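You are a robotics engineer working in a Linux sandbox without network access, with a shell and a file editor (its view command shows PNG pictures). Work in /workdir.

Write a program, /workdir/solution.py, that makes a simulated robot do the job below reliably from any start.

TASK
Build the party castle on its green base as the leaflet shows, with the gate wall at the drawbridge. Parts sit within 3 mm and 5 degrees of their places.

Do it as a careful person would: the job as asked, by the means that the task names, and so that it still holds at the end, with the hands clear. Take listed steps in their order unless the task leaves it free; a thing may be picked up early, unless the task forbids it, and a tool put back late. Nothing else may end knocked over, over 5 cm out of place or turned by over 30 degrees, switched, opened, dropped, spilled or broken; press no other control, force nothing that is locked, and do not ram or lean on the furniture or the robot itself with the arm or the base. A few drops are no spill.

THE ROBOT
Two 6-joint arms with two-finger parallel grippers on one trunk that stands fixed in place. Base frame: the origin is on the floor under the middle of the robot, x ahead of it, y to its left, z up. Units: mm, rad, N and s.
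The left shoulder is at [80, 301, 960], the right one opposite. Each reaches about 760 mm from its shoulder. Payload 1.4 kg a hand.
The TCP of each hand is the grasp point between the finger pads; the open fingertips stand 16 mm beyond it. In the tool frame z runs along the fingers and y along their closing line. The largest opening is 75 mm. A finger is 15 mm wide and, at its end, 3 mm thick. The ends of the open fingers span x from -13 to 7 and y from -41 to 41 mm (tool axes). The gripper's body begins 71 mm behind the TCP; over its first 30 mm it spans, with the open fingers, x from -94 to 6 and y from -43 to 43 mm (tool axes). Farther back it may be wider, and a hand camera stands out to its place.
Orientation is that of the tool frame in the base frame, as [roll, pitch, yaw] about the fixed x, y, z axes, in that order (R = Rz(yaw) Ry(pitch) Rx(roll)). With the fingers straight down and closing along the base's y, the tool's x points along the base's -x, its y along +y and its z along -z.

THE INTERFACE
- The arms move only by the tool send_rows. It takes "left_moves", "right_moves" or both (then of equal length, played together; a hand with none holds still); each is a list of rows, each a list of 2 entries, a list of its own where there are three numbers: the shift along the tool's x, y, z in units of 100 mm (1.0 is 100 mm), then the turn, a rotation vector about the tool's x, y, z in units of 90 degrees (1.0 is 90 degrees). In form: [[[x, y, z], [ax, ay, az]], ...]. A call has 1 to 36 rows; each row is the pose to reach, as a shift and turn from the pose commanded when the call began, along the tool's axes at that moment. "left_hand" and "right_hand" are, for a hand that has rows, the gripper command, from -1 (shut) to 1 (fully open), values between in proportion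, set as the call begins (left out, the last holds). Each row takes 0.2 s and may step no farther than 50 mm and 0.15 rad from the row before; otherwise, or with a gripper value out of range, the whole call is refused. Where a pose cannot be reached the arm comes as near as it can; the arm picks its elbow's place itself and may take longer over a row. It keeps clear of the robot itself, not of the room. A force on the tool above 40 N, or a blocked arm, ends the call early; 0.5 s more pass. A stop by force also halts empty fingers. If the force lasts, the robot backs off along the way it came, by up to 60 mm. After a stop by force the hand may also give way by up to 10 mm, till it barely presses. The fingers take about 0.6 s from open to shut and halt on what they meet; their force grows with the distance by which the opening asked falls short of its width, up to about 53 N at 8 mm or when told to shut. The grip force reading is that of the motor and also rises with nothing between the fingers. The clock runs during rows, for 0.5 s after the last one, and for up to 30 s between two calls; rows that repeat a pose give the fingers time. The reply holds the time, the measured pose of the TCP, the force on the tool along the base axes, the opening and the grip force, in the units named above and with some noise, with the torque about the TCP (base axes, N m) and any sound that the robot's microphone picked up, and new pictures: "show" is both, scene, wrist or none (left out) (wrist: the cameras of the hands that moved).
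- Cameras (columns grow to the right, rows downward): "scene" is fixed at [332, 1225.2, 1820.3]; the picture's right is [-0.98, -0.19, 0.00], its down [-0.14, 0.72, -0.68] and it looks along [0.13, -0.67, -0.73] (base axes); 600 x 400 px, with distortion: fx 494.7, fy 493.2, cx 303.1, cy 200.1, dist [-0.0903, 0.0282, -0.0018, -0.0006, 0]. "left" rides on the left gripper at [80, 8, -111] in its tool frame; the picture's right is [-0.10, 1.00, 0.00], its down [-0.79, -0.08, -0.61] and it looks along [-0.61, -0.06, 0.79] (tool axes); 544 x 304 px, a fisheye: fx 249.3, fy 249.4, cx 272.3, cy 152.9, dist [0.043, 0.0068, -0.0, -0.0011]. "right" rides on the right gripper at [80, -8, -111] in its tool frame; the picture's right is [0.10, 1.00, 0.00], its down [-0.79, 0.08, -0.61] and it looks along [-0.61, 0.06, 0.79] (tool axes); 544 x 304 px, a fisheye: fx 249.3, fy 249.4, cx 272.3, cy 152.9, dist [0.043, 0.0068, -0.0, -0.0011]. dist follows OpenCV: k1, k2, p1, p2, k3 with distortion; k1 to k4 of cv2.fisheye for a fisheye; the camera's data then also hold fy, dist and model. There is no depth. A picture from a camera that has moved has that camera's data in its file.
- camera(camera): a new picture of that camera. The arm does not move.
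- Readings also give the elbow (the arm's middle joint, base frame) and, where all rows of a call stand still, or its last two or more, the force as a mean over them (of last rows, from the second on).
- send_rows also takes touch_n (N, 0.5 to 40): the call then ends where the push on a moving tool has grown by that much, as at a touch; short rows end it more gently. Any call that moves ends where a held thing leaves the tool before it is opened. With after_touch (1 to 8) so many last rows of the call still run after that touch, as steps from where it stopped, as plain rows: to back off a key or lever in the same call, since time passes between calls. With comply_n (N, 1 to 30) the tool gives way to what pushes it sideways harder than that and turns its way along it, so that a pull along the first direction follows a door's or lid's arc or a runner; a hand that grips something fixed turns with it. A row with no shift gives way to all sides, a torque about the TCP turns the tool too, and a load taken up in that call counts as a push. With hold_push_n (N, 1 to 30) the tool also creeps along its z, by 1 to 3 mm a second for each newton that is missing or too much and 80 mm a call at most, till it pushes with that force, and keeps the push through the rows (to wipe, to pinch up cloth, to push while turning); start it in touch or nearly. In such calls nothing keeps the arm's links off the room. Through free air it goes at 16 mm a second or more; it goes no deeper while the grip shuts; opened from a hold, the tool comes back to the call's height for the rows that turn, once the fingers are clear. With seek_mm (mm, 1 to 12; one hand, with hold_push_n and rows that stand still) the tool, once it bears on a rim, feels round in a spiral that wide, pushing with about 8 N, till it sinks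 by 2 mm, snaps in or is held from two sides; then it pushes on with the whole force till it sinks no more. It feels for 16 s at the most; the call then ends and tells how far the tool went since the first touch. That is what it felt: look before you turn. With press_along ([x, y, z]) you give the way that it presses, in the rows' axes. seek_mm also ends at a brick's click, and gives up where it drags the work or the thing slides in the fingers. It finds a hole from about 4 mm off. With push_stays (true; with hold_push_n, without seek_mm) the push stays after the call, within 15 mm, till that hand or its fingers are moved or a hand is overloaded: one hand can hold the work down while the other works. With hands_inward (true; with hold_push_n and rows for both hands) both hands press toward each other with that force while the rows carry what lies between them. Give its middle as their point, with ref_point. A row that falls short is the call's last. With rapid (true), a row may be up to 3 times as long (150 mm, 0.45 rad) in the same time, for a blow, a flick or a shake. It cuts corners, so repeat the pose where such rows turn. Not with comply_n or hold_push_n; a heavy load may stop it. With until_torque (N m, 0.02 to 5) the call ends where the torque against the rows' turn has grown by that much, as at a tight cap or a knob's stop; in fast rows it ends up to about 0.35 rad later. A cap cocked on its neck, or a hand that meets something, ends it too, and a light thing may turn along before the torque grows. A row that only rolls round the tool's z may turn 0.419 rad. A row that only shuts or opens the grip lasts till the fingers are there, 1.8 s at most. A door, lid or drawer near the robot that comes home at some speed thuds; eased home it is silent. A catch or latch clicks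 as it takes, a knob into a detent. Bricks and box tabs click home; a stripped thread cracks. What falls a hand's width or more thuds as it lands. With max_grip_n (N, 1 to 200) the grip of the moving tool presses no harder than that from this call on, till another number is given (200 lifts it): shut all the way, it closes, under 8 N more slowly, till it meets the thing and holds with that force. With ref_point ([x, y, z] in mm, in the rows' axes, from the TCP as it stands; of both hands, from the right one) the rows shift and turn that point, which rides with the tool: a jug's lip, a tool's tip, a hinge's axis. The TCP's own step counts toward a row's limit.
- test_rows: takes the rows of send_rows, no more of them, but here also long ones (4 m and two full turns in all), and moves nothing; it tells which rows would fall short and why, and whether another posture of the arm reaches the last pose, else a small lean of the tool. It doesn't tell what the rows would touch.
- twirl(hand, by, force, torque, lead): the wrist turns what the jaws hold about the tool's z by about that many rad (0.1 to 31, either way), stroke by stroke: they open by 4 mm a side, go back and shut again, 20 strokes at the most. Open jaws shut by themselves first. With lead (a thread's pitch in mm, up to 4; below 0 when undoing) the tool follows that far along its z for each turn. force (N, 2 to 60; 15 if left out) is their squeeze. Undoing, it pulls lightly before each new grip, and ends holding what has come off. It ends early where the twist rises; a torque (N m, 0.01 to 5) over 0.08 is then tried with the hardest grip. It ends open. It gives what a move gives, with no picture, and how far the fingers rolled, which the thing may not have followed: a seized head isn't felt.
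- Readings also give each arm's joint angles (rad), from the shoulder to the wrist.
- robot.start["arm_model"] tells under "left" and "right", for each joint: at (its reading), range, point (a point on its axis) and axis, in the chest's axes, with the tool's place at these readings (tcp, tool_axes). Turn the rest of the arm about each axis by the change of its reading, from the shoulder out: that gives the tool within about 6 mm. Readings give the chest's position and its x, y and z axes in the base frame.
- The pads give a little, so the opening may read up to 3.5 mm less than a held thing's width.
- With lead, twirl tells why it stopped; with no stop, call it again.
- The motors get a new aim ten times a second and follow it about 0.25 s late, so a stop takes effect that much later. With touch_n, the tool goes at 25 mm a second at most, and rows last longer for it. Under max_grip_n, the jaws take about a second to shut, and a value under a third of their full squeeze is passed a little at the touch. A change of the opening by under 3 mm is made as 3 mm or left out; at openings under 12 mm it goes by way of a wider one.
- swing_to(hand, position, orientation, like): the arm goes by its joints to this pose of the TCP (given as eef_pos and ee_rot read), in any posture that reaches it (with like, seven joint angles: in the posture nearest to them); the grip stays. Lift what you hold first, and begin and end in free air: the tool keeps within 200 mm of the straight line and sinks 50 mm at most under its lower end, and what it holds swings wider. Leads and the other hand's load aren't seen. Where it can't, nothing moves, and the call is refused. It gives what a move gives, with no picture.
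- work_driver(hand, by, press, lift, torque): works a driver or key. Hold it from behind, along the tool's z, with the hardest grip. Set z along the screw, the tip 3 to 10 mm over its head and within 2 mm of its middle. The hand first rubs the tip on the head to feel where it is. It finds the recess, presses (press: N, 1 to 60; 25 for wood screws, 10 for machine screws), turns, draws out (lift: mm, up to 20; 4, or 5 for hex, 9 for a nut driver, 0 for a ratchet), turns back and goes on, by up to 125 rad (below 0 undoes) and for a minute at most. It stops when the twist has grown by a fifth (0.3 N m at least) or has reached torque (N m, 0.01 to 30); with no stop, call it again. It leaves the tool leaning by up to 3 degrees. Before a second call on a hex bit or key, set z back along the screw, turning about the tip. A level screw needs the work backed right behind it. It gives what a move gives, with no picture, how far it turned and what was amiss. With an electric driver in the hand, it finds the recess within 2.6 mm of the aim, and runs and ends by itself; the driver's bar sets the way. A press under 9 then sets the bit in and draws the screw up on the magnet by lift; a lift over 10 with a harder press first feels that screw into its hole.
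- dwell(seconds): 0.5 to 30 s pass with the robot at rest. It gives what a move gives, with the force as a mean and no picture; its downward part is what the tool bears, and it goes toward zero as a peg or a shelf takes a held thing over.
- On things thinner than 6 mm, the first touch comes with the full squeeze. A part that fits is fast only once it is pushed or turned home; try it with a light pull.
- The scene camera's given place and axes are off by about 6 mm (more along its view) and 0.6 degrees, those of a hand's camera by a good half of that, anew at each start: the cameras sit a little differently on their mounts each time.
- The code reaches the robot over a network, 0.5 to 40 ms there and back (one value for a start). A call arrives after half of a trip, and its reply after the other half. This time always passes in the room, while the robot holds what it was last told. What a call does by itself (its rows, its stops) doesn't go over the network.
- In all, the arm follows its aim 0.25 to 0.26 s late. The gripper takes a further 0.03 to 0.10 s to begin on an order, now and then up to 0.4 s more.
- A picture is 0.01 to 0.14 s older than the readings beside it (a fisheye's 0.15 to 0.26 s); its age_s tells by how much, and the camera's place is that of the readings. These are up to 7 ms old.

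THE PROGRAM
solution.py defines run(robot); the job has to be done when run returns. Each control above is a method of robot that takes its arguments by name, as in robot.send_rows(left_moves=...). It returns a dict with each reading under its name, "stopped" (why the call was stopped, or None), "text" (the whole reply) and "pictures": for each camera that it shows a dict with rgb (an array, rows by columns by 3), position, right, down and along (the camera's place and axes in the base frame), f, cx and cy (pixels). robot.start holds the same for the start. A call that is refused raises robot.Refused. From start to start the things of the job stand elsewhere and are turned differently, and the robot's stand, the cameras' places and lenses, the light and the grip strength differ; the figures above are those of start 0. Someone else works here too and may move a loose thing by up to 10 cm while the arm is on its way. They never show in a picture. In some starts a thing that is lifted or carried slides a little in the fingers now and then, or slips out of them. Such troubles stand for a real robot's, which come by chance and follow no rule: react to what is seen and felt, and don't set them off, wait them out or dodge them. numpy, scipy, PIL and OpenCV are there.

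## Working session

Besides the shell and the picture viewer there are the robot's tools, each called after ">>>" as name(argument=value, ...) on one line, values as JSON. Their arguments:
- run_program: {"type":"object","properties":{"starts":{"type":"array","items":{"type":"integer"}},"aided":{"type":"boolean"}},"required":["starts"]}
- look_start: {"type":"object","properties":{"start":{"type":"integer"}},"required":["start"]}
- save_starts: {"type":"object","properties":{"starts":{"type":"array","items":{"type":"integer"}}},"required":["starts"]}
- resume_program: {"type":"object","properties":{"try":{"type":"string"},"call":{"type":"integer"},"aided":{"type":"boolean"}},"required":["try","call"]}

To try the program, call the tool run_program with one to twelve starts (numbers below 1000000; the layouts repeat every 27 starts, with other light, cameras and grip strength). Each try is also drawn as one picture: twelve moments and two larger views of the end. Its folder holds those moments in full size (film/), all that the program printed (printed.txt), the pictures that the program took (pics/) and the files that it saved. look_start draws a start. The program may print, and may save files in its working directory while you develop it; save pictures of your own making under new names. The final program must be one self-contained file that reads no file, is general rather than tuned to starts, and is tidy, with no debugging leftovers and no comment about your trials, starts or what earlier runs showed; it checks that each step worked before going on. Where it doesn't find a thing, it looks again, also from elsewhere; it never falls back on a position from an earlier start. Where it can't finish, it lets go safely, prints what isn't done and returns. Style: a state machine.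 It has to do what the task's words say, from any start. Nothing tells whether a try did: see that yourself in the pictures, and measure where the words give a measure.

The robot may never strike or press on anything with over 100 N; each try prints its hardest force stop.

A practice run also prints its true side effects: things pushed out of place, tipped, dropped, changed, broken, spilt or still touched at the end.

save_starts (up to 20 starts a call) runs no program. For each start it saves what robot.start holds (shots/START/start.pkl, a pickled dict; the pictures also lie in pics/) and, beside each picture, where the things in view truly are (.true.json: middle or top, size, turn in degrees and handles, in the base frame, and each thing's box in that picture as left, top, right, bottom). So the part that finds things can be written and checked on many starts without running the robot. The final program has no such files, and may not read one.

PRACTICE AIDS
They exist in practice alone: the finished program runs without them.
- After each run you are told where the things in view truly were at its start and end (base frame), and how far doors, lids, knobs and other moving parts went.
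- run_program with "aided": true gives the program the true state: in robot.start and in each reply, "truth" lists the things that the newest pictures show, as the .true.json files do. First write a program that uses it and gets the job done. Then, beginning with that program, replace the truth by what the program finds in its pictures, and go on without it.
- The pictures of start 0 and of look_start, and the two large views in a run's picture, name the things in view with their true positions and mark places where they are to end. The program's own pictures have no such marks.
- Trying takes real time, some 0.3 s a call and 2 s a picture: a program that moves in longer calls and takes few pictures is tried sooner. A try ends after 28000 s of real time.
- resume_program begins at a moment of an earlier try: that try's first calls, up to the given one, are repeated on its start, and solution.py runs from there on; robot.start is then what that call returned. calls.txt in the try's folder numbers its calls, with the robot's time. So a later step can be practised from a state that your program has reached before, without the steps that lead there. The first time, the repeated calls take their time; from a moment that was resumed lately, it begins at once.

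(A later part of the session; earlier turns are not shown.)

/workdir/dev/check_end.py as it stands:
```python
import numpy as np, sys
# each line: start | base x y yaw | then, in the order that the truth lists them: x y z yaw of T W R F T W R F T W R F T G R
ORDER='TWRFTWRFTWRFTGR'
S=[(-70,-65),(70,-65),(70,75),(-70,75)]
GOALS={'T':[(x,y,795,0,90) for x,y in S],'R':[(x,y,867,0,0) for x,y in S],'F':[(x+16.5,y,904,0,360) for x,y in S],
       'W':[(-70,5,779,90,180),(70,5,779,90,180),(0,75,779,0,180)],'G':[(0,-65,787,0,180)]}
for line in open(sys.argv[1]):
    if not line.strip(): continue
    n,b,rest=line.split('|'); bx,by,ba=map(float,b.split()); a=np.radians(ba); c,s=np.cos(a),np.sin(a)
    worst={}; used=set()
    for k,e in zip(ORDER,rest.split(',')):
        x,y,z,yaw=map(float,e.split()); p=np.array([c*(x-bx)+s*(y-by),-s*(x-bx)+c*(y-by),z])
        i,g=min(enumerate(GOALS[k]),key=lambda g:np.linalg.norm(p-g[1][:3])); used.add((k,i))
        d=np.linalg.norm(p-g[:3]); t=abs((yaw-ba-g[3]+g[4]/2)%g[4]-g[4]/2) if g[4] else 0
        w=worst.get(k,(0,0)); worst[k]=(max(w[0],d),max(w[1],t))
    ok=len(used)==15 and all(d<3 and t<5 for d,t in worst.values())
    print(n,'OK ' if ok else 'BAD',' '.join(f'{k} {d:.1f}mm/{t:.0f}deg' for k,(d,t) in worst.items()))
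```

>>> run_program(starts=[1036,1037,1038,1039,1040,1041,1042,1043,1044,1045,1046,1054])

```text
start 1036: the program ran to its end; ended at 1608 s after 966 calls; force stops 0; side effects: none; picture: runs/081_start1036/film.png
truly, at the start (base frame, mm): castle base middle [490.0, 54.0, 739.0], turned 38.0 degrees; castle tower middle [626.0, 622.0, 785.0], turned 129.0 degrees; castle wall middle [511.0, -205.0, 770.0], turned -90.0 degrees; tower roof middle [374.0, 578.0, 757.0], turned -11.0 degrees; castle flag middle [387.0, 263.0, 769.0], turned -90.0 degrees; castle tower middle [530.0, 369.0, 794.0], turned -17.0 degrees; castle wall middle [387.0, -205.0, 770.0], turned -90.0 degrees; tower roof middle [323.0, -262.0, 763.0], turned -11.0 degrees; castle flag middle [449.0, 263.0, 769.0], turned -90.0 degrees; castle tower middle [575.0, 450.0, 794.0], turned -92.0 degrees; castle wall middle [573.0, -205.0, 770.0], turned -90.0 degrees; tower roof middle [485.0, -439.0, 757.0], turned 103.0 degrees; castle flag middle [511.0, 263.0, 769.0], turned -90.0 degrees; castle tower middle [683.0, 343.0, 785.0], turned -125.0 degrees; gate wall middle [449.0, -205.0, 778.0], turned -90.0 degrees; tower roof middle [385.0, 424.0, 766.0], turned 104.0 degrees
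truly, at the end (base frame, mm): castle base middle [490.0, 54.0, 739.0], turned 38.0 degrees; castle tower middle [585.0, 45.0, 795.0], turned 37.0 degrees; castle wall middle [431.0, 16.0, 779.0], turned -53.0 degrees; tower roof middle [388.0, 71.0, 867.0], turned -45.0 degrees; castle flag middle [513.0, 166.0, 904.0], turned 36.0 degrees; castle tower middle [474.0, -40.0, 795.0], turned -142.0 degrees; castle wall middle [542.0, 101.0, 779.0], turned -52.0 degrees; tower roof middle [475.0, -41.0, 867.0], turned 162.0 degrees; castle flag middle [402.0, 81.0, 904.0], turned 38.0 degrees; castle tower middle [500.0, 156.0, 795.0], turned -53.0 degrees; castle wall middle [445.0, 113.0, 779.0], turned -142.0 degrees; tower roof middle [499.0, 156.0, 867.0], turned 105.0 degrees; castle flag middle [488.0, -30.0, 904.0], turned 38.0 degrees; castle tower middle [389.0, 71.0, 795.0], turned -53.0 degrees; gate wall middle [530.0, 3.0, 787.0], turned -142.0 degrees; tower roof middle [585.0, 45.0, 867.0], turned 81.0 degrees
grasp: stopped in row 6 (left hand): the held thing left the tool; the commanded pose is now the measured one
The castle is built.

start 1037: the program ran to its end; ended at 1434 s after 877 calls; force stops 0; side effects: none; picture: runs/081_start1037/film.png
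truly, at the start (base frame, mm): castle base middle [451.0, 47.0, 739.0], turned 78.0 degrees; castle tower middle [378.0, 547.0, 785.0], turned -123.0 degrees; castle wall middle [502.0, -186.0, 770.0], turned -85.0 degrees; tower roof middle [679.0, 384.0, 757.0], turned 59.0 degrees; castle flag middle [387.0, 263.0, 769.0], turned -90.0 degrees; castle tower middle [481.0, 400.0, 794.0], turned 89.0 degrees; castle wall middle [378.0, -197.0, 770.0], turned -85.0 degrees; tower roof middle [342.0, -303.0, 766.0], turned -172.0 degrees; castle flag middle [449.0, 263.0, 769.0], turned -90.0 degrees; castle tower middle [527.0, 569.0, 785.0], turned -13.0 degrees; castle wall middle [564.0, -180.0, 770.0], turned -85.0 degrees; tower roof middle [346.0, -421.0, 757.0], turned -168.0 degrees; castle flag middle [511.0, 263.0, 769.0], turned -90.0 degrees; castle tower middle [678.0, 501.0, 785.0], turned -35.0 degrees; gate wall middle [440.0, -191.0, 778.0], turned -85.0 degrees; tower roof middle [323.0, 387.0, 763.0], turned -131.0 degrees
truly, at the end (base frame, mm): castle base middle [451.0, 47.0, 739.0], turned 78.0 degrees; castle tower middle [393.0, 131.0, 795.0], turned 78.0 degrees; castle wall middle [378.0, 63.0, 779.0], turned -102.0 degrees; tower roof middle [529.0, 101.0, 867.0], turned -29.0 degrees; castle flag middle [503.0, -19.0, 904.0], turned 79.0 degrees; castle tower middle [530.0, 101.0, 795.0], turned 78.0 degrees; castle wall middle [460.0, 116.0, 779.0], turned -12.0 degrees; tower roof middle [500.0, -36.0, 867.0], turned -93.0 degrees; castle flag middle [396.0, 147.0, 904.0], turned 78.0 degrees; castle tower middle [363.0, -5.0, 795.0], turned 168.0 degrees; castle wall middle [431.0, -20.0, 779.0], turned 167.0 degrees; tower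 roof middle [393.0, 131.0, 867.0], turned -27.0 degrees; castle flag middle [366.0, 12.0, 904.0], turned 77.0 degrees; castle tower middle [500.0, -35.0, 795.0], turned 167.0 degrees; gate wall middle [515.0, 33.0, 787.0], turned -102.0 degrees; tower roof middle [363.0, -5.0, 867.0], turned 114.0 degrees
The castle is built.

start 1038: the program ran to its end; ended at 1512 s after 909 calls; force stops 0; side effects: none; picture: runs/081_start1038/film.png
truly, at the start (base frame, mm): castle base middle [365.0, 21.0, 739.0], turned 73.0 degrees; castle tower middle [401.0, 442.0, 794.0], turned -77.0 degrees; castle wall middle [403.0, -243.0, 770.0], turned -90.0 degrees; tower roof middle [398.0, 589.0, 757.0], turned 30.0 degrees; castle flag middle [287.0, 213.0, 769.0], turned -90.0 degrees; castle tower middle [422.0, 315.0, 794.0], turned -15.0 degrees; castle wall middle [279.0, -242.0, 770.0], turned -90.0 degrees; tower roof middle [245.0, -346.0, 766.0], turned -111.0 degrees; castle flag middle [349.0, 213.0, 769.0], turned -90.0 degrees; castle tower middle [518.0, 520.0, 752.0], turned 155.0 degrees; castle wall middle [465.0, -243.0, 770.0], turned -90.0 degrees; tower roof middle [448.0, -481.0, 757.0], turned 36.0 degrees; castle flag middle [411.0, 213.0, 769.0], turned -90.0 degrees; castle tower middle [578.0, 388.0, 785.0], turned 113.0 degrees; gate wall middle [341.0, -243.0, 778.0], turned -90.0 degrees; tower roof middle [217.0, 366.0, 762.0], turned -107.0 degrees
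truly, at the end (base frame, mm): castle base middle [365.0, 21.0, 739.0], turned 73.0 degrees; castle tower middle [447.0, 70.0, 795.0], turned 163.0 degrees; castle wall middle [293.0, 42.0, 779.0], turned -107.0 degrees; tower roof middle [272.0, -24.0, 867.0], turned -84.0 degrees; castle flag middle [452.0, 85.0, 904.0], turned 73.0 degrees; castle tower middle [407.0, -65.0, 795.0], turned -106.0 degrees; castle wall middle [339.0, -45.0, 779.0], turned 163.0 degrees; tower roof middle [312.0, 110.0, 867.0], turned 14.0 degrees; castle flag middle [317.0, 126.0, 904.0], turned 73.0 degrees; castle tower middle [273.0, -25.0, 795.0], turned -17.0 degrees; castle wall middle [379.0, 90.0, 779.0], turned 164.0 degrees; tower roof middle [406.0, -65.0, 867.0], turned -157.0 degrees; castle flag middle [410.0, -48.0, 904.0], turned 75.0 degrees; castle tower middle [313.0, 110.0, 795.0], turned -17.0 degrees; gate wall middle [426.0, 2.0, 787.0], turned -107.0 degrees; tower roof middle [447.0, 69.0, 867.0], turned -30.0 degrees
The castle is built.

start 1039: the program ran to its end; ended at 1344 s after 810 calls; force stops 0; side effects: none; picture: runs/081_start1039/film.png
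truly, at the start (base frame, mm): castle base middle [372.0, 20.0, 739.0], turned -169.0 degrees; castle tower middle [493.0, 575.0, 785.0], turned -7.0 degrees; castle wall middle [408.0, -252.0, 770.0], turned -88.0 degrees; tower roof middle [576.0, 344.0, 757.0], turned 178.0 degrees; castle flag middle [288.0, 208.0, 769.0], turned -89.0 degrees; castle tower middle [454.0, 300.0, 794.0], turned -156.0 degrees; castle wall middle [284.0, -256.0, 770.0], turned -88.0 degrees; tower roof middle [221.0, -247.0, 763.0], turned -24.0 degrees; castle flag middle [350.0, 209.0, 769.0], turned -89.0 degrees; castle tower middle [516.0, 427.0, 794.0], turned -148.0 degrees; castle wall middle [470.0, -249.0, 770.0], turned -88.0 degrees; tower roof middle [430.0, -419.0, 766.0], turned -175.0 degrees; castle flag middle [412.0, 210.0, 769.0], turned -89.0 degrees; castle tower middle [368.0, 574.0, 785.0], turned -5.0 degrees; gate wall middle [346.0, -254.0, 778.0], turned -88.0 degrees; tower roof middle [251.0, 316.0, 766.0], turned 113.0 degrees
truly, at the end (base frame, mm): castle base middle [372.0, 19.0, 739.0], turned -169.0 degrees; castle tower middle [455.0, -41.0, 795.0], turned -79.0 degrees; castle wall middle [442.0, 28.0, 779.0], turned -79.0 degrees; tower roof middle [290.0, 71.0, 867.0], turned 96.0 degrees; castle flag middle [438.0, -45.0, 904.0], turned -167.0 degrees; castle tower middle [429.0, 97.0, 795.0], turned 101.0 degrees; castle wall middle [385.0, -54.0, 779.0], turned -169.0 degrees; tower roof middle [317.0, -67.0, 867.0], turned -128.0 degrees; castle flag middle [412.0, 93.0, 904.0], turned -168.0 degrees; castle tower middle [317.0, -67.0, 795.0], turned 101.0 degrees; castle wall middle [304.0, 1.0, 779.0], turned -79.0 degrees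; tower roof middle [428.0, 96.0, 867.0], turned -88.0 degrees; castle flag middle [301.0, -70.0, 905.0], turned -168.0 degrees; castle tower middle [291.0, 70.0, 795.0], turned -79.0 degrees; gate wall middle [359.0, 84.0, 787.0], turned -169.0 degrees; tower roof middle [454.0, -40.0, 867.0], turned 119.0 degrees
The castle is built.

start 1040: the program ran to its end; ended at 1521 s after 935 calls; force stops 0; side effects: none; picture: runs/081_start1040/film.png
truly, at the start (base frame, mm): castle base middle [497.0, 42.0, 739.0], turned -146.0 degrees; castle tower middle [462.0, 568.0, 785.0], turned -72.0 degrees; castle wall middle [511.0, -205.0, 770.0], turned -90.0 degrees; tower roof middle [354.0, 489.0, 766.0], turned -127.0 degrees; castle flag middle [387.0, 263.0, 769.0], turned -90.0 degrees; castle tower middle [448.0, 440.0, 794.0], turned 78.0 degrees; castle wall middle [387.0, -205.0, 770.0], turned -90.0 degrees; tower roof middle [373.0, -317.0, 766.0], turned 98.0 degrees; castle flag middle [449.0, 263.0, 769.0], turned -90.0 degrees; castle tower middle [586.0, 521.0, 785.0], turned 100.0 degrees; castle wall middle [573.0, -205.0, 770.0], turned -90.0 degrees; tower roof middle [359.0, -410.0, 763.0], turned 109.0 degrees; castle flag middle [511.0, 263.0, 769.0], turned -90.0 degrees; castle tower middle [697.0, 339.0, 752.0], turned -84.0 degrees; gate wall middle [449.0, -205.0, 778.0], turned -90.0 degrees; tower roof middle [371.0, 342.0, 766.0], turned 8.0 degrees
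truly, at the end (base frame, mm): castle base middle [497.0, 42.0, 739.0], turned -146.0 degrees; castle tower middle [403.0, 58.0, 795.0], turned -146.0 degrees; castle wall middle [442.0, -1.0, 779.0], turned -57.0 degrees; tower roof middle [402.0, 58.0, 867.0], turned -136.0 degrees; castle flag middle [583.0, 11.0, 904.0], turned -147.0 degrees; castle tower middle [519.0, 135.0, 795.0], turned 34.0 degrees; castle wall middle [558.0, 77.0, 779.0], turned -56.0 degrees; tower roof middle [519.0, 136.0, 867.0], turned 71.0 degrees; castle flag middle [467.0, -68.0, 904.0], turned -146.0 degrees; castle tower middle [597.0, 19.0, 795.0], turned 34.0 degrees; castle wall middle [539.0, -20.0, 779.0], turned -146.0 degrees; tower roof middle [481.0, -59.0, 867.0], turned -105.0 degrees; castle flag middle [504.0, 126.0, 904.0], turned -146.0 degrees; castle tower middle [481.0, -59.0, 795.0], turned -146.0 degrees; gate wall middle [460.0, 96.0, 787.0], turned -146.0 degrees; tower roof middle [597.0, 19.0, 867.0], turned 11.0 degrees
The castle is built.

start 1041: the program ran to its end; ended at 1367 s after 818 calls; force stops 0; side effects: none; picture: runs/081_start1041/film.png
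truly, at the start (base frame, mm): castle base middle [400.0, 0.0, 739.0], turned -90.0 degrees; castle tower middle [409.0, 409.0, 794.0], turned -130.0 degrees; castle wall middle [419.0, -247.0, 770.0], turned -93.0 degrees; tower roof middle [266.0, 403.0, 766.0], turned 88.0 degrees; castle flag middle [288.0, 196.0, 769.0], turned -87.0 degrees; castle tower middle [380.0, 304.0, 794.0], turned -91.0 degrees; castle wall middle [295.0, -241.0, 770.0], turned -93.0 degrees; tower roof middle [249.0, -352.0, 766.0], turned 11.0 degrees; castle flag middle [350.0, 200.0, 769.0], turned -87.0 degrees; castle tower middle [488.0, 520.0, 752.0], turned 101.0 degrees; castle wall middle [481.0, -250.0, 770.0], turned -93.0 degrees; tower roof middle [289.0, -464.0, 757.0], turned 1.0 degrees; castle flag middle [412.0, 203.0, 769.0], turned -87.0 degrees; castle tower middle [488.0, 297.0, 794.0], turned -28.0 degrees; gate wall middle [357.0, -244.0, 778.0], turned -93.0 degrees; tower roof middle [254.0, 317.0, 766.0], turned -87.0 degrees
truly, at the end (base frame, mm): castle base middle [400.0, 0.0, 739.0], turned -90.0 degrees; castle tower middle [475.0, 70.0, 795.0], turned 90.0 degrees; castle wall middle [475.0, 0.0, 779.0], turned -90.0 degrees; tower roof middle [335.0, -70.0, 867.0], turned 55.0 degrees; castle flag middle [335.0, -87.0, 904.0], turned -88.0 degrees; castle tower middle [335.0, 70.0, 795.0], turned 90.0 degrees; castle wall middle [404.0, -71.0, 779.0], turned -180.0 degrees; tower roof middle [474.0, -70.0, 867.0], turned -3.0 degrees; castle flag middle [334.0, 53.0, 904.0], turned -90.0 degrees; castle tower middle [475.0, -70.0, 795.0], turned -90.0 degrees; castle wall middle [404.0, 70.0, 779.0], turned 180.0 degrees; tower roof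 middle [334.0, 70.0, 867.0], turned 91.0 degrees; castle flag middle [474.0, -87.0, 904.0], turned -90.0 degrees; castle tower middle [335.0, -70.0, 795.0], turned 179.0 degrees; gate wall middle [335.0, 0.0, 787.0], turned -90.0 degrees; tower roof middle [474.0, 70.0, 867.0], turned -84.0 degrees
The castle is built.

start 1042: the program ran to its end; ended at 1303 s after 778 calls; force stops 0; side effects: none; picture: runs/081_start1042/film.png
truly, at the start (base frame, mm): castle base middle [361.0, -2.0, 739.0], turned 74.0 degrees; castle tower middle [381.0, 535.0, 785.0], turned 135.0 degrees; castle wall middle [420.0, -267.0, 770.0], turned -92.0 degrees; tower roof middle [573.0, 378.0, 757.0], turned -111.0 degrees; castle flag middle [287.0, 213.0, 769.0], turned -90.0 degrees; castle tower middle [434.0, 323.0, 794.0], turned 70.0 degrees; castle wall middle [296.0, -262.0, 770.0], turned -92.0 degrees; tower roof middle [323.0, -398.0, 766.0], turned -92.0 degrees; castle flag middle [349.0, 213.0, 769.0], turned -90.0 degrees; castle tower middle [505.0, 526.0, 785.0], turned -180.0 degrees; castle wall middle [482.0, -270.0, 770.0], turned -92.0 degrees; tower roof middle [454.0, -440.0, 766.0], turned -97.0 degrees; castle flag middle [411.0, 213.0, 769.0], turned -90.0 degrees; castle tower middle [386.0, 402.0, 794.0], turned -95.0 degrees; gate wall middle [358.0, -264.0, 778.0], turned -92.0 degrees; tower roof middle [245.0, 383.0, 766.0], turned -78.0 degrees
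truly, at the end (base frame, mm): castle base middle [361.0, -2.0, 739.0], turned 74.0 degrees; castle tower middle [308.0, 86.0, 795.0], turned 74.0 degrees; castle wall middle [336.0, -67.0, 779.0], turned 164.0 degrees; tower roof middle [269.0, -48.0, 867.0], turned 131.0 degrees; castle flag middle [447.0, 64.0, 904.0], turned 74.0 degrees; castle tower middle [404.0, -87.0, 795.0], turned -106.0 degrees; castle wall middle [375.0, 67.0, 779.0], turned 164.0 degrees; tower roof middle [403.0, -86.0, 867.0], turned 51.0 degrees; castle flag middle [312.0, 103.0, 904.0], turned 74.0 degrees; castle tower middle [269.0, -48.0, 795.0], turned 73.0 degrees; castle wall middle [288.0, 19.0, 779.0], turned -106.0 degrees; tower roof middle [307.0, 87.0, 867.0], turned 36.0 degrees; castle flag middle [407.0, -70.0, 904.0], turned 76.0 degrees; castle tower middle [443.0, 47.0, 795.0], turned 73.0 degrees; gate wall middle [423.0, -20.0, 787.0], turned -106.0 degrees; tower roof middle [442.0, 48.0, 867.0], turned -77.0 degrees
The castle is built.

start 1043: the program ran to its end; ended at 1529 s after 958 calls; force stops 0; side effects: none; picture: runs/081_start1043/film.png
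truly, at the start (base frame, mm): castle base middle [502.0, 129.0, 739.0], turned -92.0 degrees; castle tower middle [585.0, 666.0, 752.0], turned -9.0 degrees; castle wall middle [558.0, -118.0, 770.0], turned -73.0 degrees; tower roof middle [421.0, 568.0, 766.0], turned 63.0 degrees; castle flag middle [432.0, 346.0, 769.0], turned -91.0 degrees; castle tower middle [600.0, 454.0, 794.0], turned -50.0 degrees; castle wall middle [439.0, -153.0, 770.0], turned -73.0 degrees; tower roof middle [416.0, -238.0, 766.0], turned -165.0 degrees; castle flag middle [494.0, 345.0, 769.0], turned -91.0 degrees; castle tower middle [726.0, 571.0, 785.0], turned -1.0 degrees; castle wall middle [617.0, -100.0, 770.0], turned -73.0 degrees; tower roof middle [607.0, -283.0, 766.0], turned 8.0 degrees; castle flag middle [556.0, 344.0, 769.0], turned -91.0 degrees; castle tower middle [658.0, 631.0, 785.0], turned 75.0 degrees; gate wall middle [498.0, -135.0, 778.0], turned -73.0 degrees; tower roof middle [389.0, 452.0, 766.0], turned 94.0 degrees
truly, at the end (base frame, mm): castle base middle [502.0, 129.0, 739.0], turned -92.0 degrees; castle tower middle [579.0, 196.0, 795.0], turned -92.0 degrees; castle wall middle [577.0, 125.0, 779.0], turned -92.0 degrees; tower roof middle [579.0, 196.0, 867.0], turned -22.0 degrees; castle flag middle [573.0, 38.0, 904.0], turned -90.0 degrees; castle tower middle [440.0, 201.0, 795.0], turned 178.0 degrees; castle wall middle [509.0, 199.0, 779.0], turned -2.0 degrees; tower roof middle [439.0, 201.0, 867.0], turned 179.0 degrees; castle flag middle [438.0, 185.0, 905.0], turned -93.0 degrees; castle tower middle [434.0, 62.0, 795.0], turned -2.0 degrees; castle wall middle [503.0, 59.0, 779.0], turned 178.0 degrees; tower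 roof middle [573.0, 55.0, 867.0], turned 82.0 degrees; castle flag middle [578.0, 179.0, 904.0], turned -93.0 degrees; castle tower middle [574.0, 56.0, 795.0], turned 87.0 degrees; gate wall middle [437.0, 131.0, 787.0], turned -93.0 degrees; tower roof middle [433.0, 62.0, 867.0], turned 34.0 degrees
The castle is built.

start 1044: the program ran to its end; ended at 1589 s after 983 calls; force stops 0; side effects: none; picture: runs/081_start1044/film.png
truly, at the start (base frame, mm): castle base middle [481.0, 93.0, 739.0], turned -2.0 degrees; castle tower middle [742.0, 303.0, 785.0], turned -3.0 degrees; castle wall middle [569.0, -184.0, 770.0], turned -88.0 degrees; tower roof middle [639.0, 356.0, 766.0], turned -109.0 degrees; castle flag middle [426.0, 271.0, 769.0], turned -92.0 degrees; castle tower middle [527.0, 371.0, 794.0], turned -96.0 degrees; castle wall middle [445.0, -189.0, 770.0], turned -88.0 degrees; tower roof middle [374.0, -102.0, 762.0], turned 91.0 degrees; castle flag middle [488.0, 270.0, 769.0], turned -92.0 degrees; castle tower middle [651.0, 583.0, 752.0], turned 169.0 degrees; castle wall middle [631.0, -181.0, 770.0], turned -88.0 degrees; tower roof middle [520.0, -432.0, 757.0], turned -31.0 degrees; castle flag middle [550.0, 268.0, 769.0], turned -92.0 degrees; castle tower middle [724.0, 443.0, 785.0], turned -72.0 degrees; gate wall middle [507.0, -186.0, 778.0], turned -88.0 degrees; tower roof middle [475.0, 448.0, 766.0], turned 132.0 degrees
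truly, at the end (base frame, mm): castle base middle [481.0, 93.0, 739.0], turned -2.0 degrees; castle tower middle [414.0, 171.0, 795.0], turned -92.0 degrees; castle wall middle [550.0, 94.0, 779.0], turned -92.0 degrees; tower roof middle [547.0, 24.0, 867.0], turned -137.0 degrees; castle flag middle [571.0, 164.0, 904.0], turned -2.0 degrees; castle tower middle [553.0, 165.0, 795.0], turned -92.0 degrees; castle wall middle [483.0, 168.0, 779.0], turned -2.0 degrees; tower roof middle [554.0, 165.0, 867.0], turned 118.0 degrees; castle flag middle [425.0, 31.0, 904.0], turned -4.0 degrees; castle tower middle [547.0, 24.0, 795.0], turned 178.0 degrees; castle wall middle [411.0, 100.0, 779.0], turned -92.0 degrees; tower roof middle [408.0, 31.0, 867.0], turned 39.0 degrees; castle flag middle [430.0, 170.0, 904.0], turned -2.0 degrees; castle tower middle [408.0, 31.0, 795.0], turned -92.0 degrees; gate wall middle [477.0, 27.0, 787.0], turned 177.0 degrees; tower roof middle [413.0, 171.0, 867.0], turned 39.0 degrees
The castle is built.

start 1045: the program ran to its end; ended at 1612 s after 960 calls; force stops 0; side effects: none; picture: runs/081_start1045/film.png
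truly, at the start (base frame, mm): castle base middle [452.0, 17.0, 739.0], turned 82.0 degrees; castle tower middle [484.0, 552.0, 785.0], turned -136.0 degrees; castle wall middle [501.0, -212.0, 770.0], turned -87.0 degrees; tower roof middle [646.0, 542.0, 757.0], turned 89.0 degrees; castle flag middle [387.0, 263.0, 769.0], turned -90.0 degrees; castle tower middle [462.0, 357.0, 794.0], turned -149.0 degrees; castle wall middle [377.0, -218.0, 770.0], turned -87.0 degrees; tower roof middle [336.0, -328.0, 766.0], turned 29.0 degrees; castle flag middle [449.0, 263.0, 769.0], turned -90.0 degrees; castle tower middle [397.0, 562.0, 785.0], turned 140.0 degrees; castle wall middle [563.0, -209.0, 770.0], turned -87.0 degrees; tower roof middle [524.0, -414.0, 763.0], turned 131.0 degrees; castle flag middle [511.0, 263.0, 769.0], turned -90.0 degrees; castle tower middle [612.0, 372.0, 794.0], turned 78.0 degrees; gate wall middle [439.0, -215.0, 778.0], turned -87.0 degrees; tower roof middle [325.0, 202.0, 757.0], turned 102.0 degrees
truly, at the end (base frame, mm): castle base middle [452.0, 17.0, 739.0], turned 82.0 degrees; castle tower middle [367.0, -41.0, 795.0], turned 82.0 degrees; castle wall middle [377.0, 28.0, 779.0], turned -98.0 degrees; tower roof middle [526.0, 77.0, 867.0], turned 65.0 degrees; castle flag middle [509.0, -45.0, 904.0], turned 82.0 degrees; castle tower middle [526.0, 77.0, 795.0], turned 172.0 degrees; castle wall middle [456.0, 88.0, 779.0], turned 172.0 degrees; tower roof middle [387.0, 97.0, 867.0], turned -155.0 degrees; castle flag middle [389.0, 114.0, 904.0], turned 81.0 degrees; castle tower middle [387.0, 97.0, 795.0], turned 81.0 degrees; castle wall middle [436.0, -51.0, 779.0], turned 172.0 degrees; tower roof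 middle [506.0, -61.0, 867.0], turned -176.0 degrees; castle flag middle [529.0, 94.0, 904.0], turned 83.0 degrees; castle tower middle [506.0, -61.0, 795.0], turned 81.0 degrees; gate wall middle [516.0, 8.0, 787.0], turned -98.0 degrees; tower roof middle [367.0, -41.0, 867.0], turned 23.0 degrees
The castle is built.

start 1046: the program ran to its end; ended at 1623 s after 969 calls; force stops 0; side effects: none; picture: runs/081_start1046/film.png
truly, at the start (base frame, mm): castle base middle [400.0, 50.0, 739.0], turned -90.0 degrees; castle tower middle [579.0, 561.0, 752.0], turned 141.0 degrees; castle wall middle [411.0, -205.0, 770.0], turned -90.0 degrees; tower roof middle [422.0, 539.0, 757.0], turned 171.0 degrees; castle flag middle [287.0, 263.0, 769.0], turned -90.0 degrees; castle tower middle [356.0, 357.0, 794.0], turned -108.0 degrees; castle wall middle [287.0, -205.0, 770.0], turned -90.0 degrees; tower roof middle [262.0, -318.0, 766.0], turned 6.0 degrees; castle flag middle [349.0, 263.0, 769.0], turned -90.0 degrees; castle tower middle [194.0, 559.0, 752.0], turned -136.0 degrees; castle wall middle [473.0, -205.0, 770.0], turned -90.0 degrees; tower roof middle [429.0, -417.0, 762.0], turned -152.0 degrees; castle flag middle [411.0, 263.0, 769.0], turned -90.0 degrees; castle tower middle [505.0, 432.0, 794.0], turned -118.0 degrees; gate wall middle [349.0, -205.0, 778.0], turned -90.0 degrees; tower roof middle [219.0, 225.0, 762.0], turned -22.0 degrees
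truly, at the end (base frame, mm): castle base middle [400.0, 50.0, 739.0], turned -90.0 degrees; castle tower middle [335.0, 120.0, 795.0], turned -1.0 degrees; castle wall middle [404.0, 120.0, 779.0], turned -180.0 degrees; tower roof middle [334.0, -19.0, 867.0], turned 127.0 degrees; castle flag middle [335.0, -36.0, 904.0], turned -89.0 degrees; castle tower middle [335.0, -20.0, 795.0], turned 180.0 degrees; castle wall middle [475.0, 50.0, 779.0], turned -90.0 degrees; tower roof middle [335.0, 120.0, 867.0], turned -23.0 degrees; castle flag middle [334.0, 103.0, 904.0], turned -90.0 degrees; castle tower middle [475.0, -20.0, 795.0], turned 0.0 degrees; castle wall middle [405.0, -19.0, 779.0], turned 180.0 degrees; tower roof middle [475.0, -19.0, 867.0], turned -57.0 degrees; castle flag middle [475.0, -36.0, 904.0], turned -91.0 degrees; castle tower middle [475.0, 120.0, 795.0], turned 90.0 degrees; gate wall middle [334.0, 50.0, 787.0], turned -90.0 degrees; tower roof middle [475.0, 119.0, 867.0], turned 40.0 degrees
carry: stopped in row 6 (left hand): the held thing left the tool; the commanded pose is now the measured one
set_down: stopped in row 23 (left hand): the held thing left the tool; the commanded pose is now the measured one
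set_down: stopped in row 22 (left hand): the arm was blocked; the commanded pose is now the measured one
The castle is built.

start 1054: the program ran to its end; ended at 1768 s after 1085 calls; force stops 0; side effects: none; picture: runs/081_start1054/film.png
truly, at the start (base frame, mm): castle base middle [514.0, 89.0, 739.0], turned -110.0 degrees; castle tower middle [444.0, 639.0, 785.0], turned 105.0 degrees; castle wall middle [567.0, -152.0, 770.0], turned -89.0 degrees; tower roof middle [460.0, 527.0, 766.0], turned 61.0 degrees; castle flag middle [437.0, 313.0, 769.0], turned -90.0 degrees; castle tower middle [535.0, 415.0, 794.0], turned -94.0 degrees; castle wall middle [443.0, -155.0, 770.0], turned -89.0 degrees; tower roof middle [400.0, -289.0, 766.0], turned -7.0 degrees; castle flag middle [499.0, 313.0, 769.0], turned -90.0 degrees; castle tower middle [608.0, 603.0, 785.0], turned 53.0 degrees; castle wall middle [629.0, -151.0, 770.0], turned -89.0 degrees; tower roof middle [369.0, -176.0, 757.0], turned -2.0 degrees; castle flag middle [561.0, 313.0, 769.0], turned -90.0 degrees; castle tower middle [707.0, 479.0, 785.0], turned 78.0 degrees; gate wall middle [505.0, -154.0, 778.0], turned -89.0 degrees; tower roof middle [370.0, 339.0, 762.0], turned 121.0 degrees
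truly, at the end (base frame, mm): castle base middle [514.0, 89.0, 739.0], turned -110.0 degrees; castle tower middle [608.0, 129.0, 795.0], turned 70.0 degrees; castle wall middle [585.0, 63.0, 779.0], turned -110.0 degrees; tower roof middle [608.0, 129.0, 867.0], turned -36.0 degrees; castle flag middle [471.0, 161.0, 904.0], turned -109.0 degrees; castle tower middle [477.0, 177.0, 795.0], turned 70.0 degrees; castle wall middle [543.0, 153.0, 779.0], turned -20.0 degrees; tower roof middle [559.0, -2.0, 867.0], turned -15.0 degrees; castle flag middle [422.0, 30.0, 904.0], turned -111.0 degrees; castle tower middle [560.0, -3.0, 795.0], turned -20.0 degrees; castle wall middle [494.0, 22.0, 779.0], turned 160.0 degrees; tower roof middle [477.0, 177.0, 867.0], turned -8.0 degrees; castle flag middle [601.0, 113.0, 904.0], turned -111.0 degrees; castle tower middle [429.0, 46.0, 795.0], turned 70.0 degrees; gate wall middle [453.0, 111.0, 787.0], turned -110.0 degrees; tower roof middle [428.0, 46.0, 867.0], turned 10.0 degrees
line_up: the gate doesn't go in
The castle is built.
```

```bash
cd /workdir; cmp solution.py old/solution_081.py && echo "solution.py = 081"; cat > dev/end_081.txt <<'E'
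1036|490 54 38|585 45 795 37,431 16 779 -53,388 71 867 -45,513 166 904 36,474 -40 795 -142,542 101 779 -52,475 -41 867 162,402 81 904 38,500 156 795 -53,445 113 779 -142,499 156 867 105,488 -30 904 38,389 71 795 -53,530 3 787 -142,585 45 867 81
1037|451 47 78|393 131 795 78,378 63 779 -102,529 101 867 -29,503 -19 904 79,530 101 795 78,460 116 779 -12,500 -36 867 -93,396 147 904 78,363 -5 795 168,431 -20 779 167,393 131 867 -27,366 12 904 77,500 -35 795 167,515 33 787 -102,363 -5 867 114
1038|365 21 73|447 70 795 163,293 42 779 -107,272 -24 867 -84,452 85 904 73,407 -65 795 -106,339 -45 779 163,312 110 867 14,317 126 904 73,273 -25 795 -17,379 90 779 164,406 -65 867 -157,410 -48 904 75,313 110 795 -17,426 2 787 -107,447 69 867 -30
1039|372 19 -169|455 -41 795 -79,442 28 779 -79,290 71 867 96,438 -45 904 -167,429 97 795 101,385 -54 779 -169,317 -67 867 -128,412 93 904 -168,317 -67 795 101,304 1 779 -79,428 96 867 -88,301 -70 905 -168,291 70 795 -79,359 84 787 -169,454 -40 867 119
1040|497 42 -146|403 58 795 -146,442 -1 779 -57,402 58 867 -136,583 11 904 -147,519 135 795 34,558 77 779 -56,519 136 867 71,467 -68 904 -146,597 19 795 34,539 -20 779 -146,481 -59 867 -105,504 126 904 -146,481 -59 795 -146,460 96 787 -146,597 19 867 11
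1041|400 0 -90|475 70 795 90,475 0 779 -90,335 -70 867 55,335 -87 904 -88,335 70 795 90,404 -71 779 -180,474 -70 867 -3,334 53 904 -90,475 -70 795 -90,404 70 779 180,334 70 867 91,474 -87 904 -90,335 -70 795 179,335 0 787 -90,474 70 867 -84
1042|361 -2 74|308 86 795 74,336 -67 779 164,269 -48 867 131,447 64 904 74,404 -87 795 -106,375 67 779 164,403 -86 867 51,312 103 904 74,269 -48 795 73,288 19 779 -106,307 87 867 36,407 -70 904 76,443 47 795 73,423 -20 787 -106,442 48 867 -77
1043|502 129 -92|579 196 795 -92,577 125 779 -92,579 196 867 -22,573 38 904 -90,440 201 795 178,509 199 779 -2,439 201 867 179,438 185 905 -93,434 62 795 -2,503 59 779 178,573 55 867 82,578 179 904 -93,574 56 795 87,437 131 787 -93,433 62 867 34
1044|481 93 -2|414 171 795 -92,550 94 779 -92,547 24 867 -137,571 164 904 -2,553 165 795 -92,483 168 779 -2,554 165 867 118,425 31 904 -4,547 24 795 178,411 100 779 -92,408 31 867 39,430 170 904 -2,408 31 795 -92,477 27 787 177,413 171 867 39
1045|452 17 82|367 -41 795 82,377 28 779 -98,526 77 867 65,509 -45 904 82,526 77 795 172,456 88 779 172,387 97 867 -155,389 114 904 81,387 97 795 81,436 -51 779 172,506 -61 867 -176,529 94 904 83,506 -61 795 81,516 8 787 -98,367 -41 867 23
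1046|400 50 -90|335 120 795 -1,404 120 779 -180,334 -19 867 127,335 -36 904 -89,335 -20 795 180,475 50 779 -90,335 120 867 -23,334 103 904 -90,475 -20 795 0,405 -19 779 180,475 -19 867 -57,475 -36 904 -91,475 120 795 90,334 50 787 -90,475 119 867 40
1054|514 89 -110|608 129 795 70,585 63 779 -110,608 129 867 -36,471 161 904 -109,477 177 795 70,543 153 779 -20,559 -2 867 -15,422 30 904 -111,560 -3 795 -20,494 22 779 160,477 177 867 -8,601 113 904 -111,429 46 795 70,453 111 787 -110,428 46 867 10
E
python3 dev/check_end.py dev/end_081.txt; python3 dev/t106.py 081 dev/end_081.txt; cp viz/end.png viz/end_flags.png; python3 dev/t105.py 081 dev/end_081.txt
```

```text
solution.py = 081
1036 OK  T 1.1mm/1deg W 1.4mm/1deg R 1.2mm/0deg F 1.1mm/2deg G 0.2mm/0deg
1037 OK  T 1.3mm/1deg W 0.8mm/1deg R 1.0mm/0deg F 1.8mm/1deg G 0.6mm/0deg
1038 OK  T 1.2mm/1deg W 1.8mm/1deg R 1.7mm/0deg F 1.9mm/2deg G 1.2mm/0deg
1039 OK  T 1.1mm/0deg W 1.5mm/0deg R 1.8mm/0deg F 1.6mm/2deg G 1.3mm/0deg
1040 OK  T 1.3mm/0deg W 0.4mm/1deg R 1.4mm/0deg F 1.3mm/1deg G 0.7mm/0deg
1041 OK  T 0.0mm/1deg W 1.4mm/0deg R 1.0mm/0deg F 1.1mm/2deg G 0.0mm/0deg
1042 OK  T 0.9mm/1deg W 1.3mm/0deg R 1.7mm/0deg F 2.2mm/2deg G 0.5mm/0deg
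1043 OK  T 0.9mm/1deg W 1.6mm/0deg R 2.1mm/0deg F 2.1mm/2deg G 0.3mm/1deg
1044 OK  T 2.3mm/0deg W 1.9mm/0deg R 2.3mm/0deg F 1.3mm/2deg G 2.0mm/1deg
1045 OK  T 1.3mm/1deg W 1.4mm/0deg R 1.3mm/0deg F 1.2mm/1deg G 0.4mm/0deg
1046 OK  T 0.0mm/1deg W 1.0mm/0deg R 1.4mm/0deg F 1.1mm/1deg G 1.0mm/0deg
1054 OK  T 0.8mm/0deg W 0.9mm/0deg R 1.6mm/0deg F 1.9mm/1deg G 0.2mm/0deg
```

View /workdir/viz/end.png

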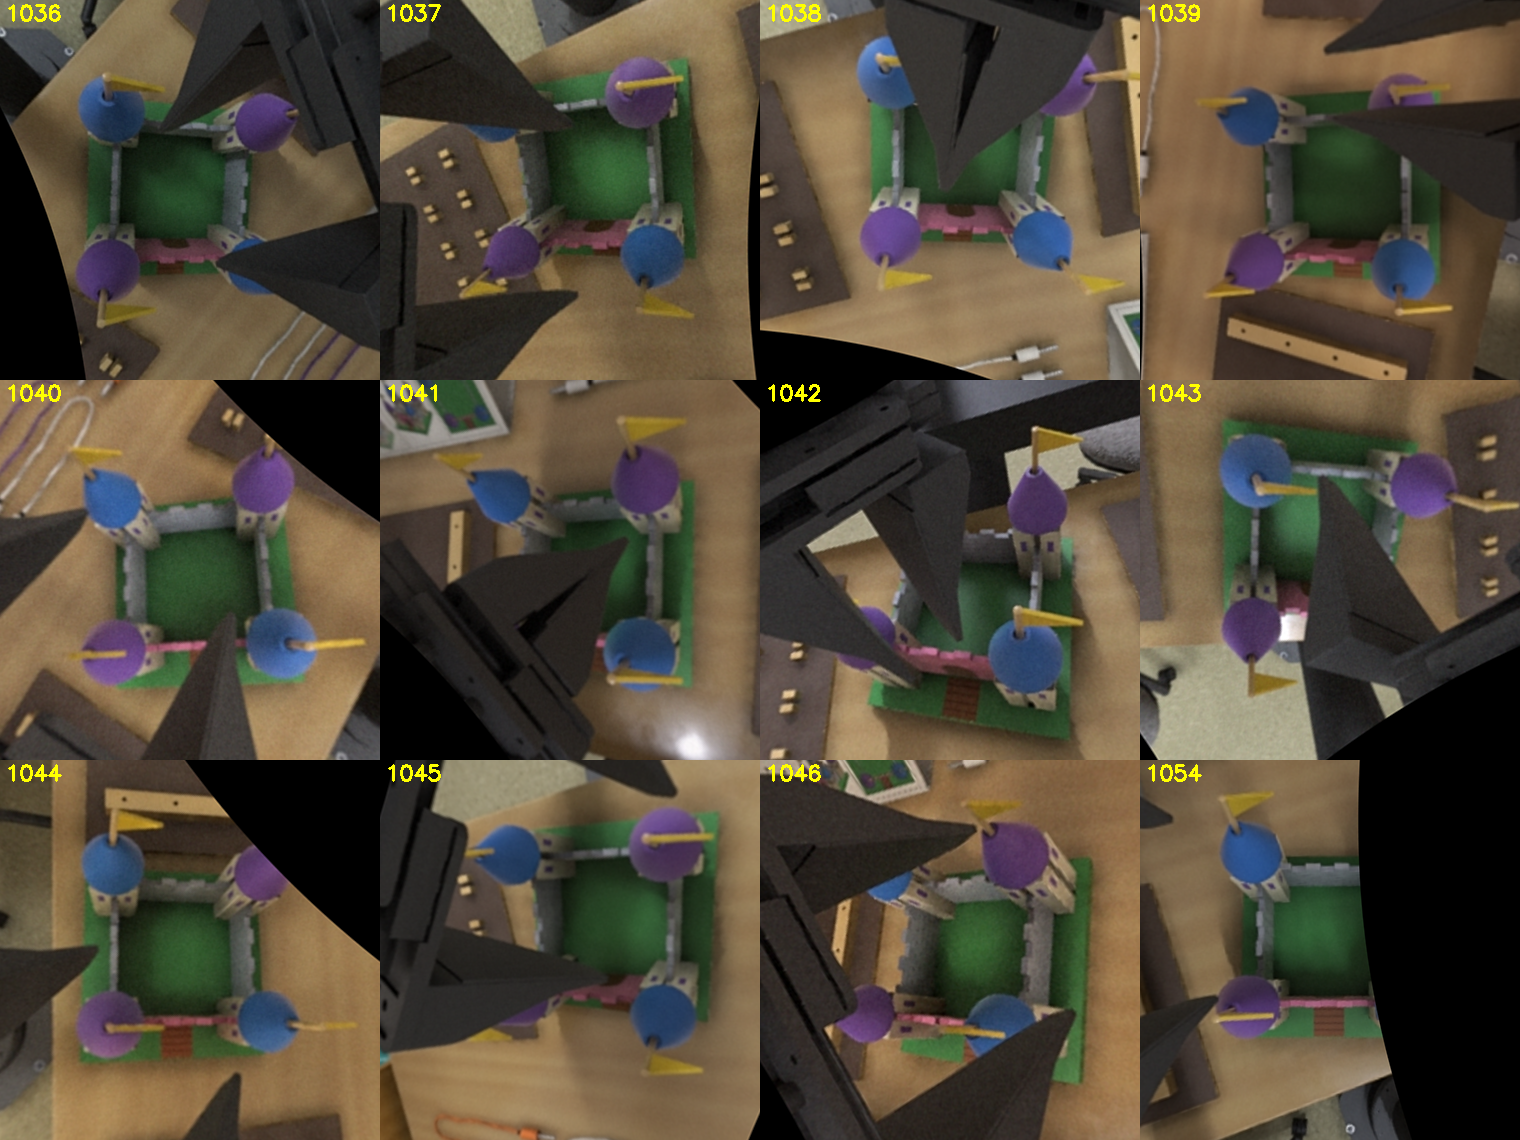

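View /workdir/viz/end_flags.png

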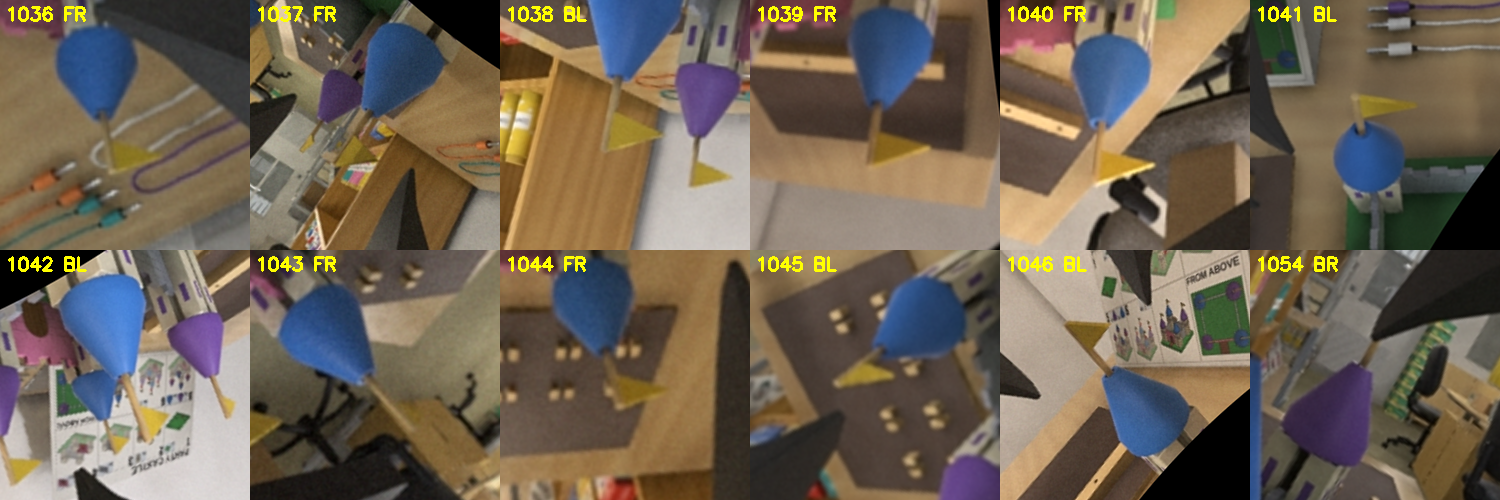

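View /workdir/runs/081_start1046/film.png

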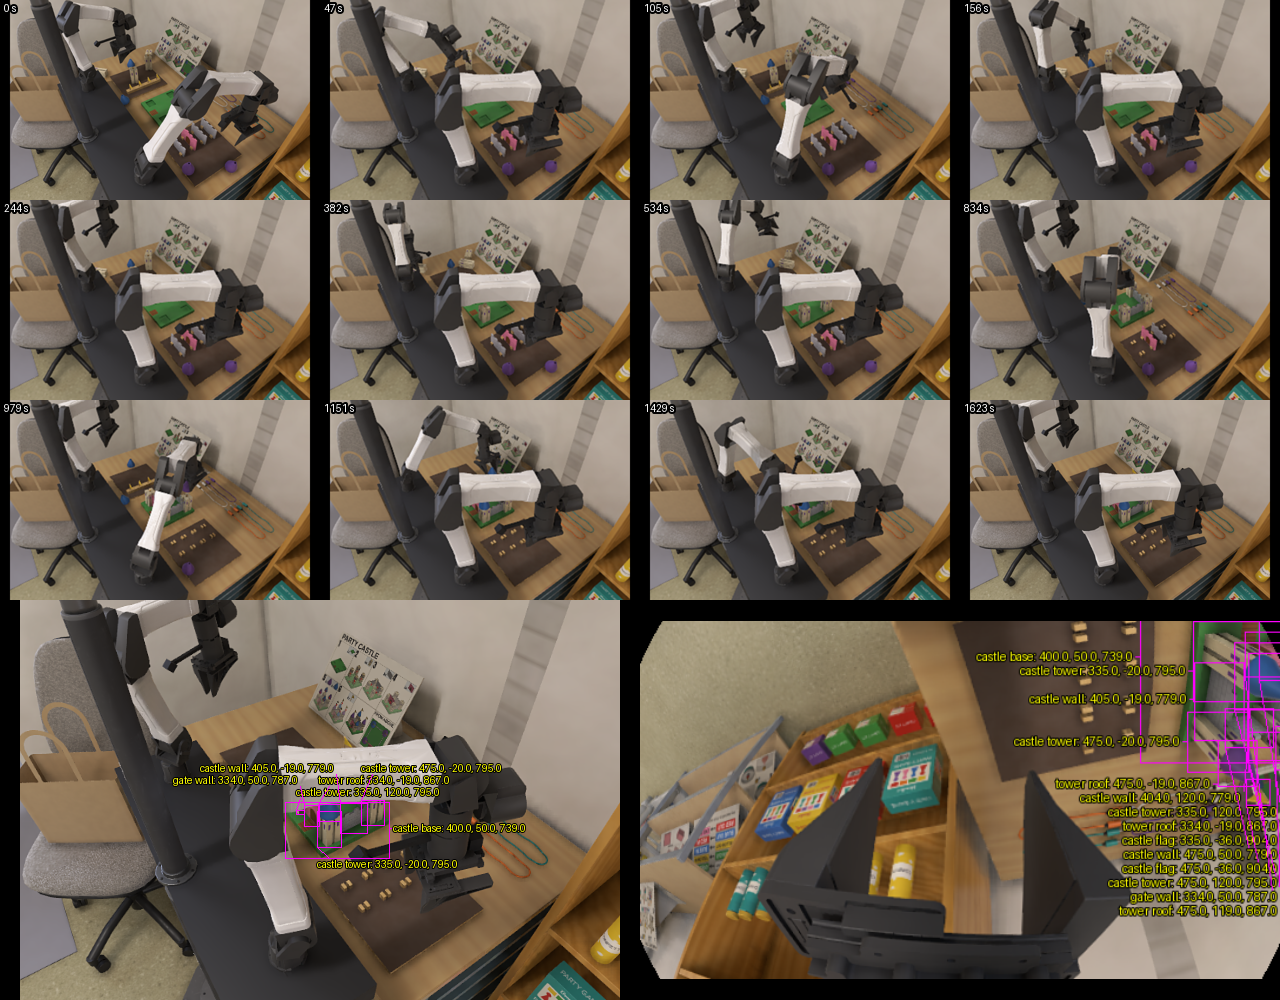

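```bash
cd /workdir && cmp solution.py old/solution_081.py && echo identical && python -c "import ast;ast.parse(open('solution.py').read());print('parses')" && wc -l solution.py && grep -nE "open\(|pickle|truth|imwrite|np\.load|np\.save" solution.py | head
```

```text
identical
parses
2675 solution.py
```

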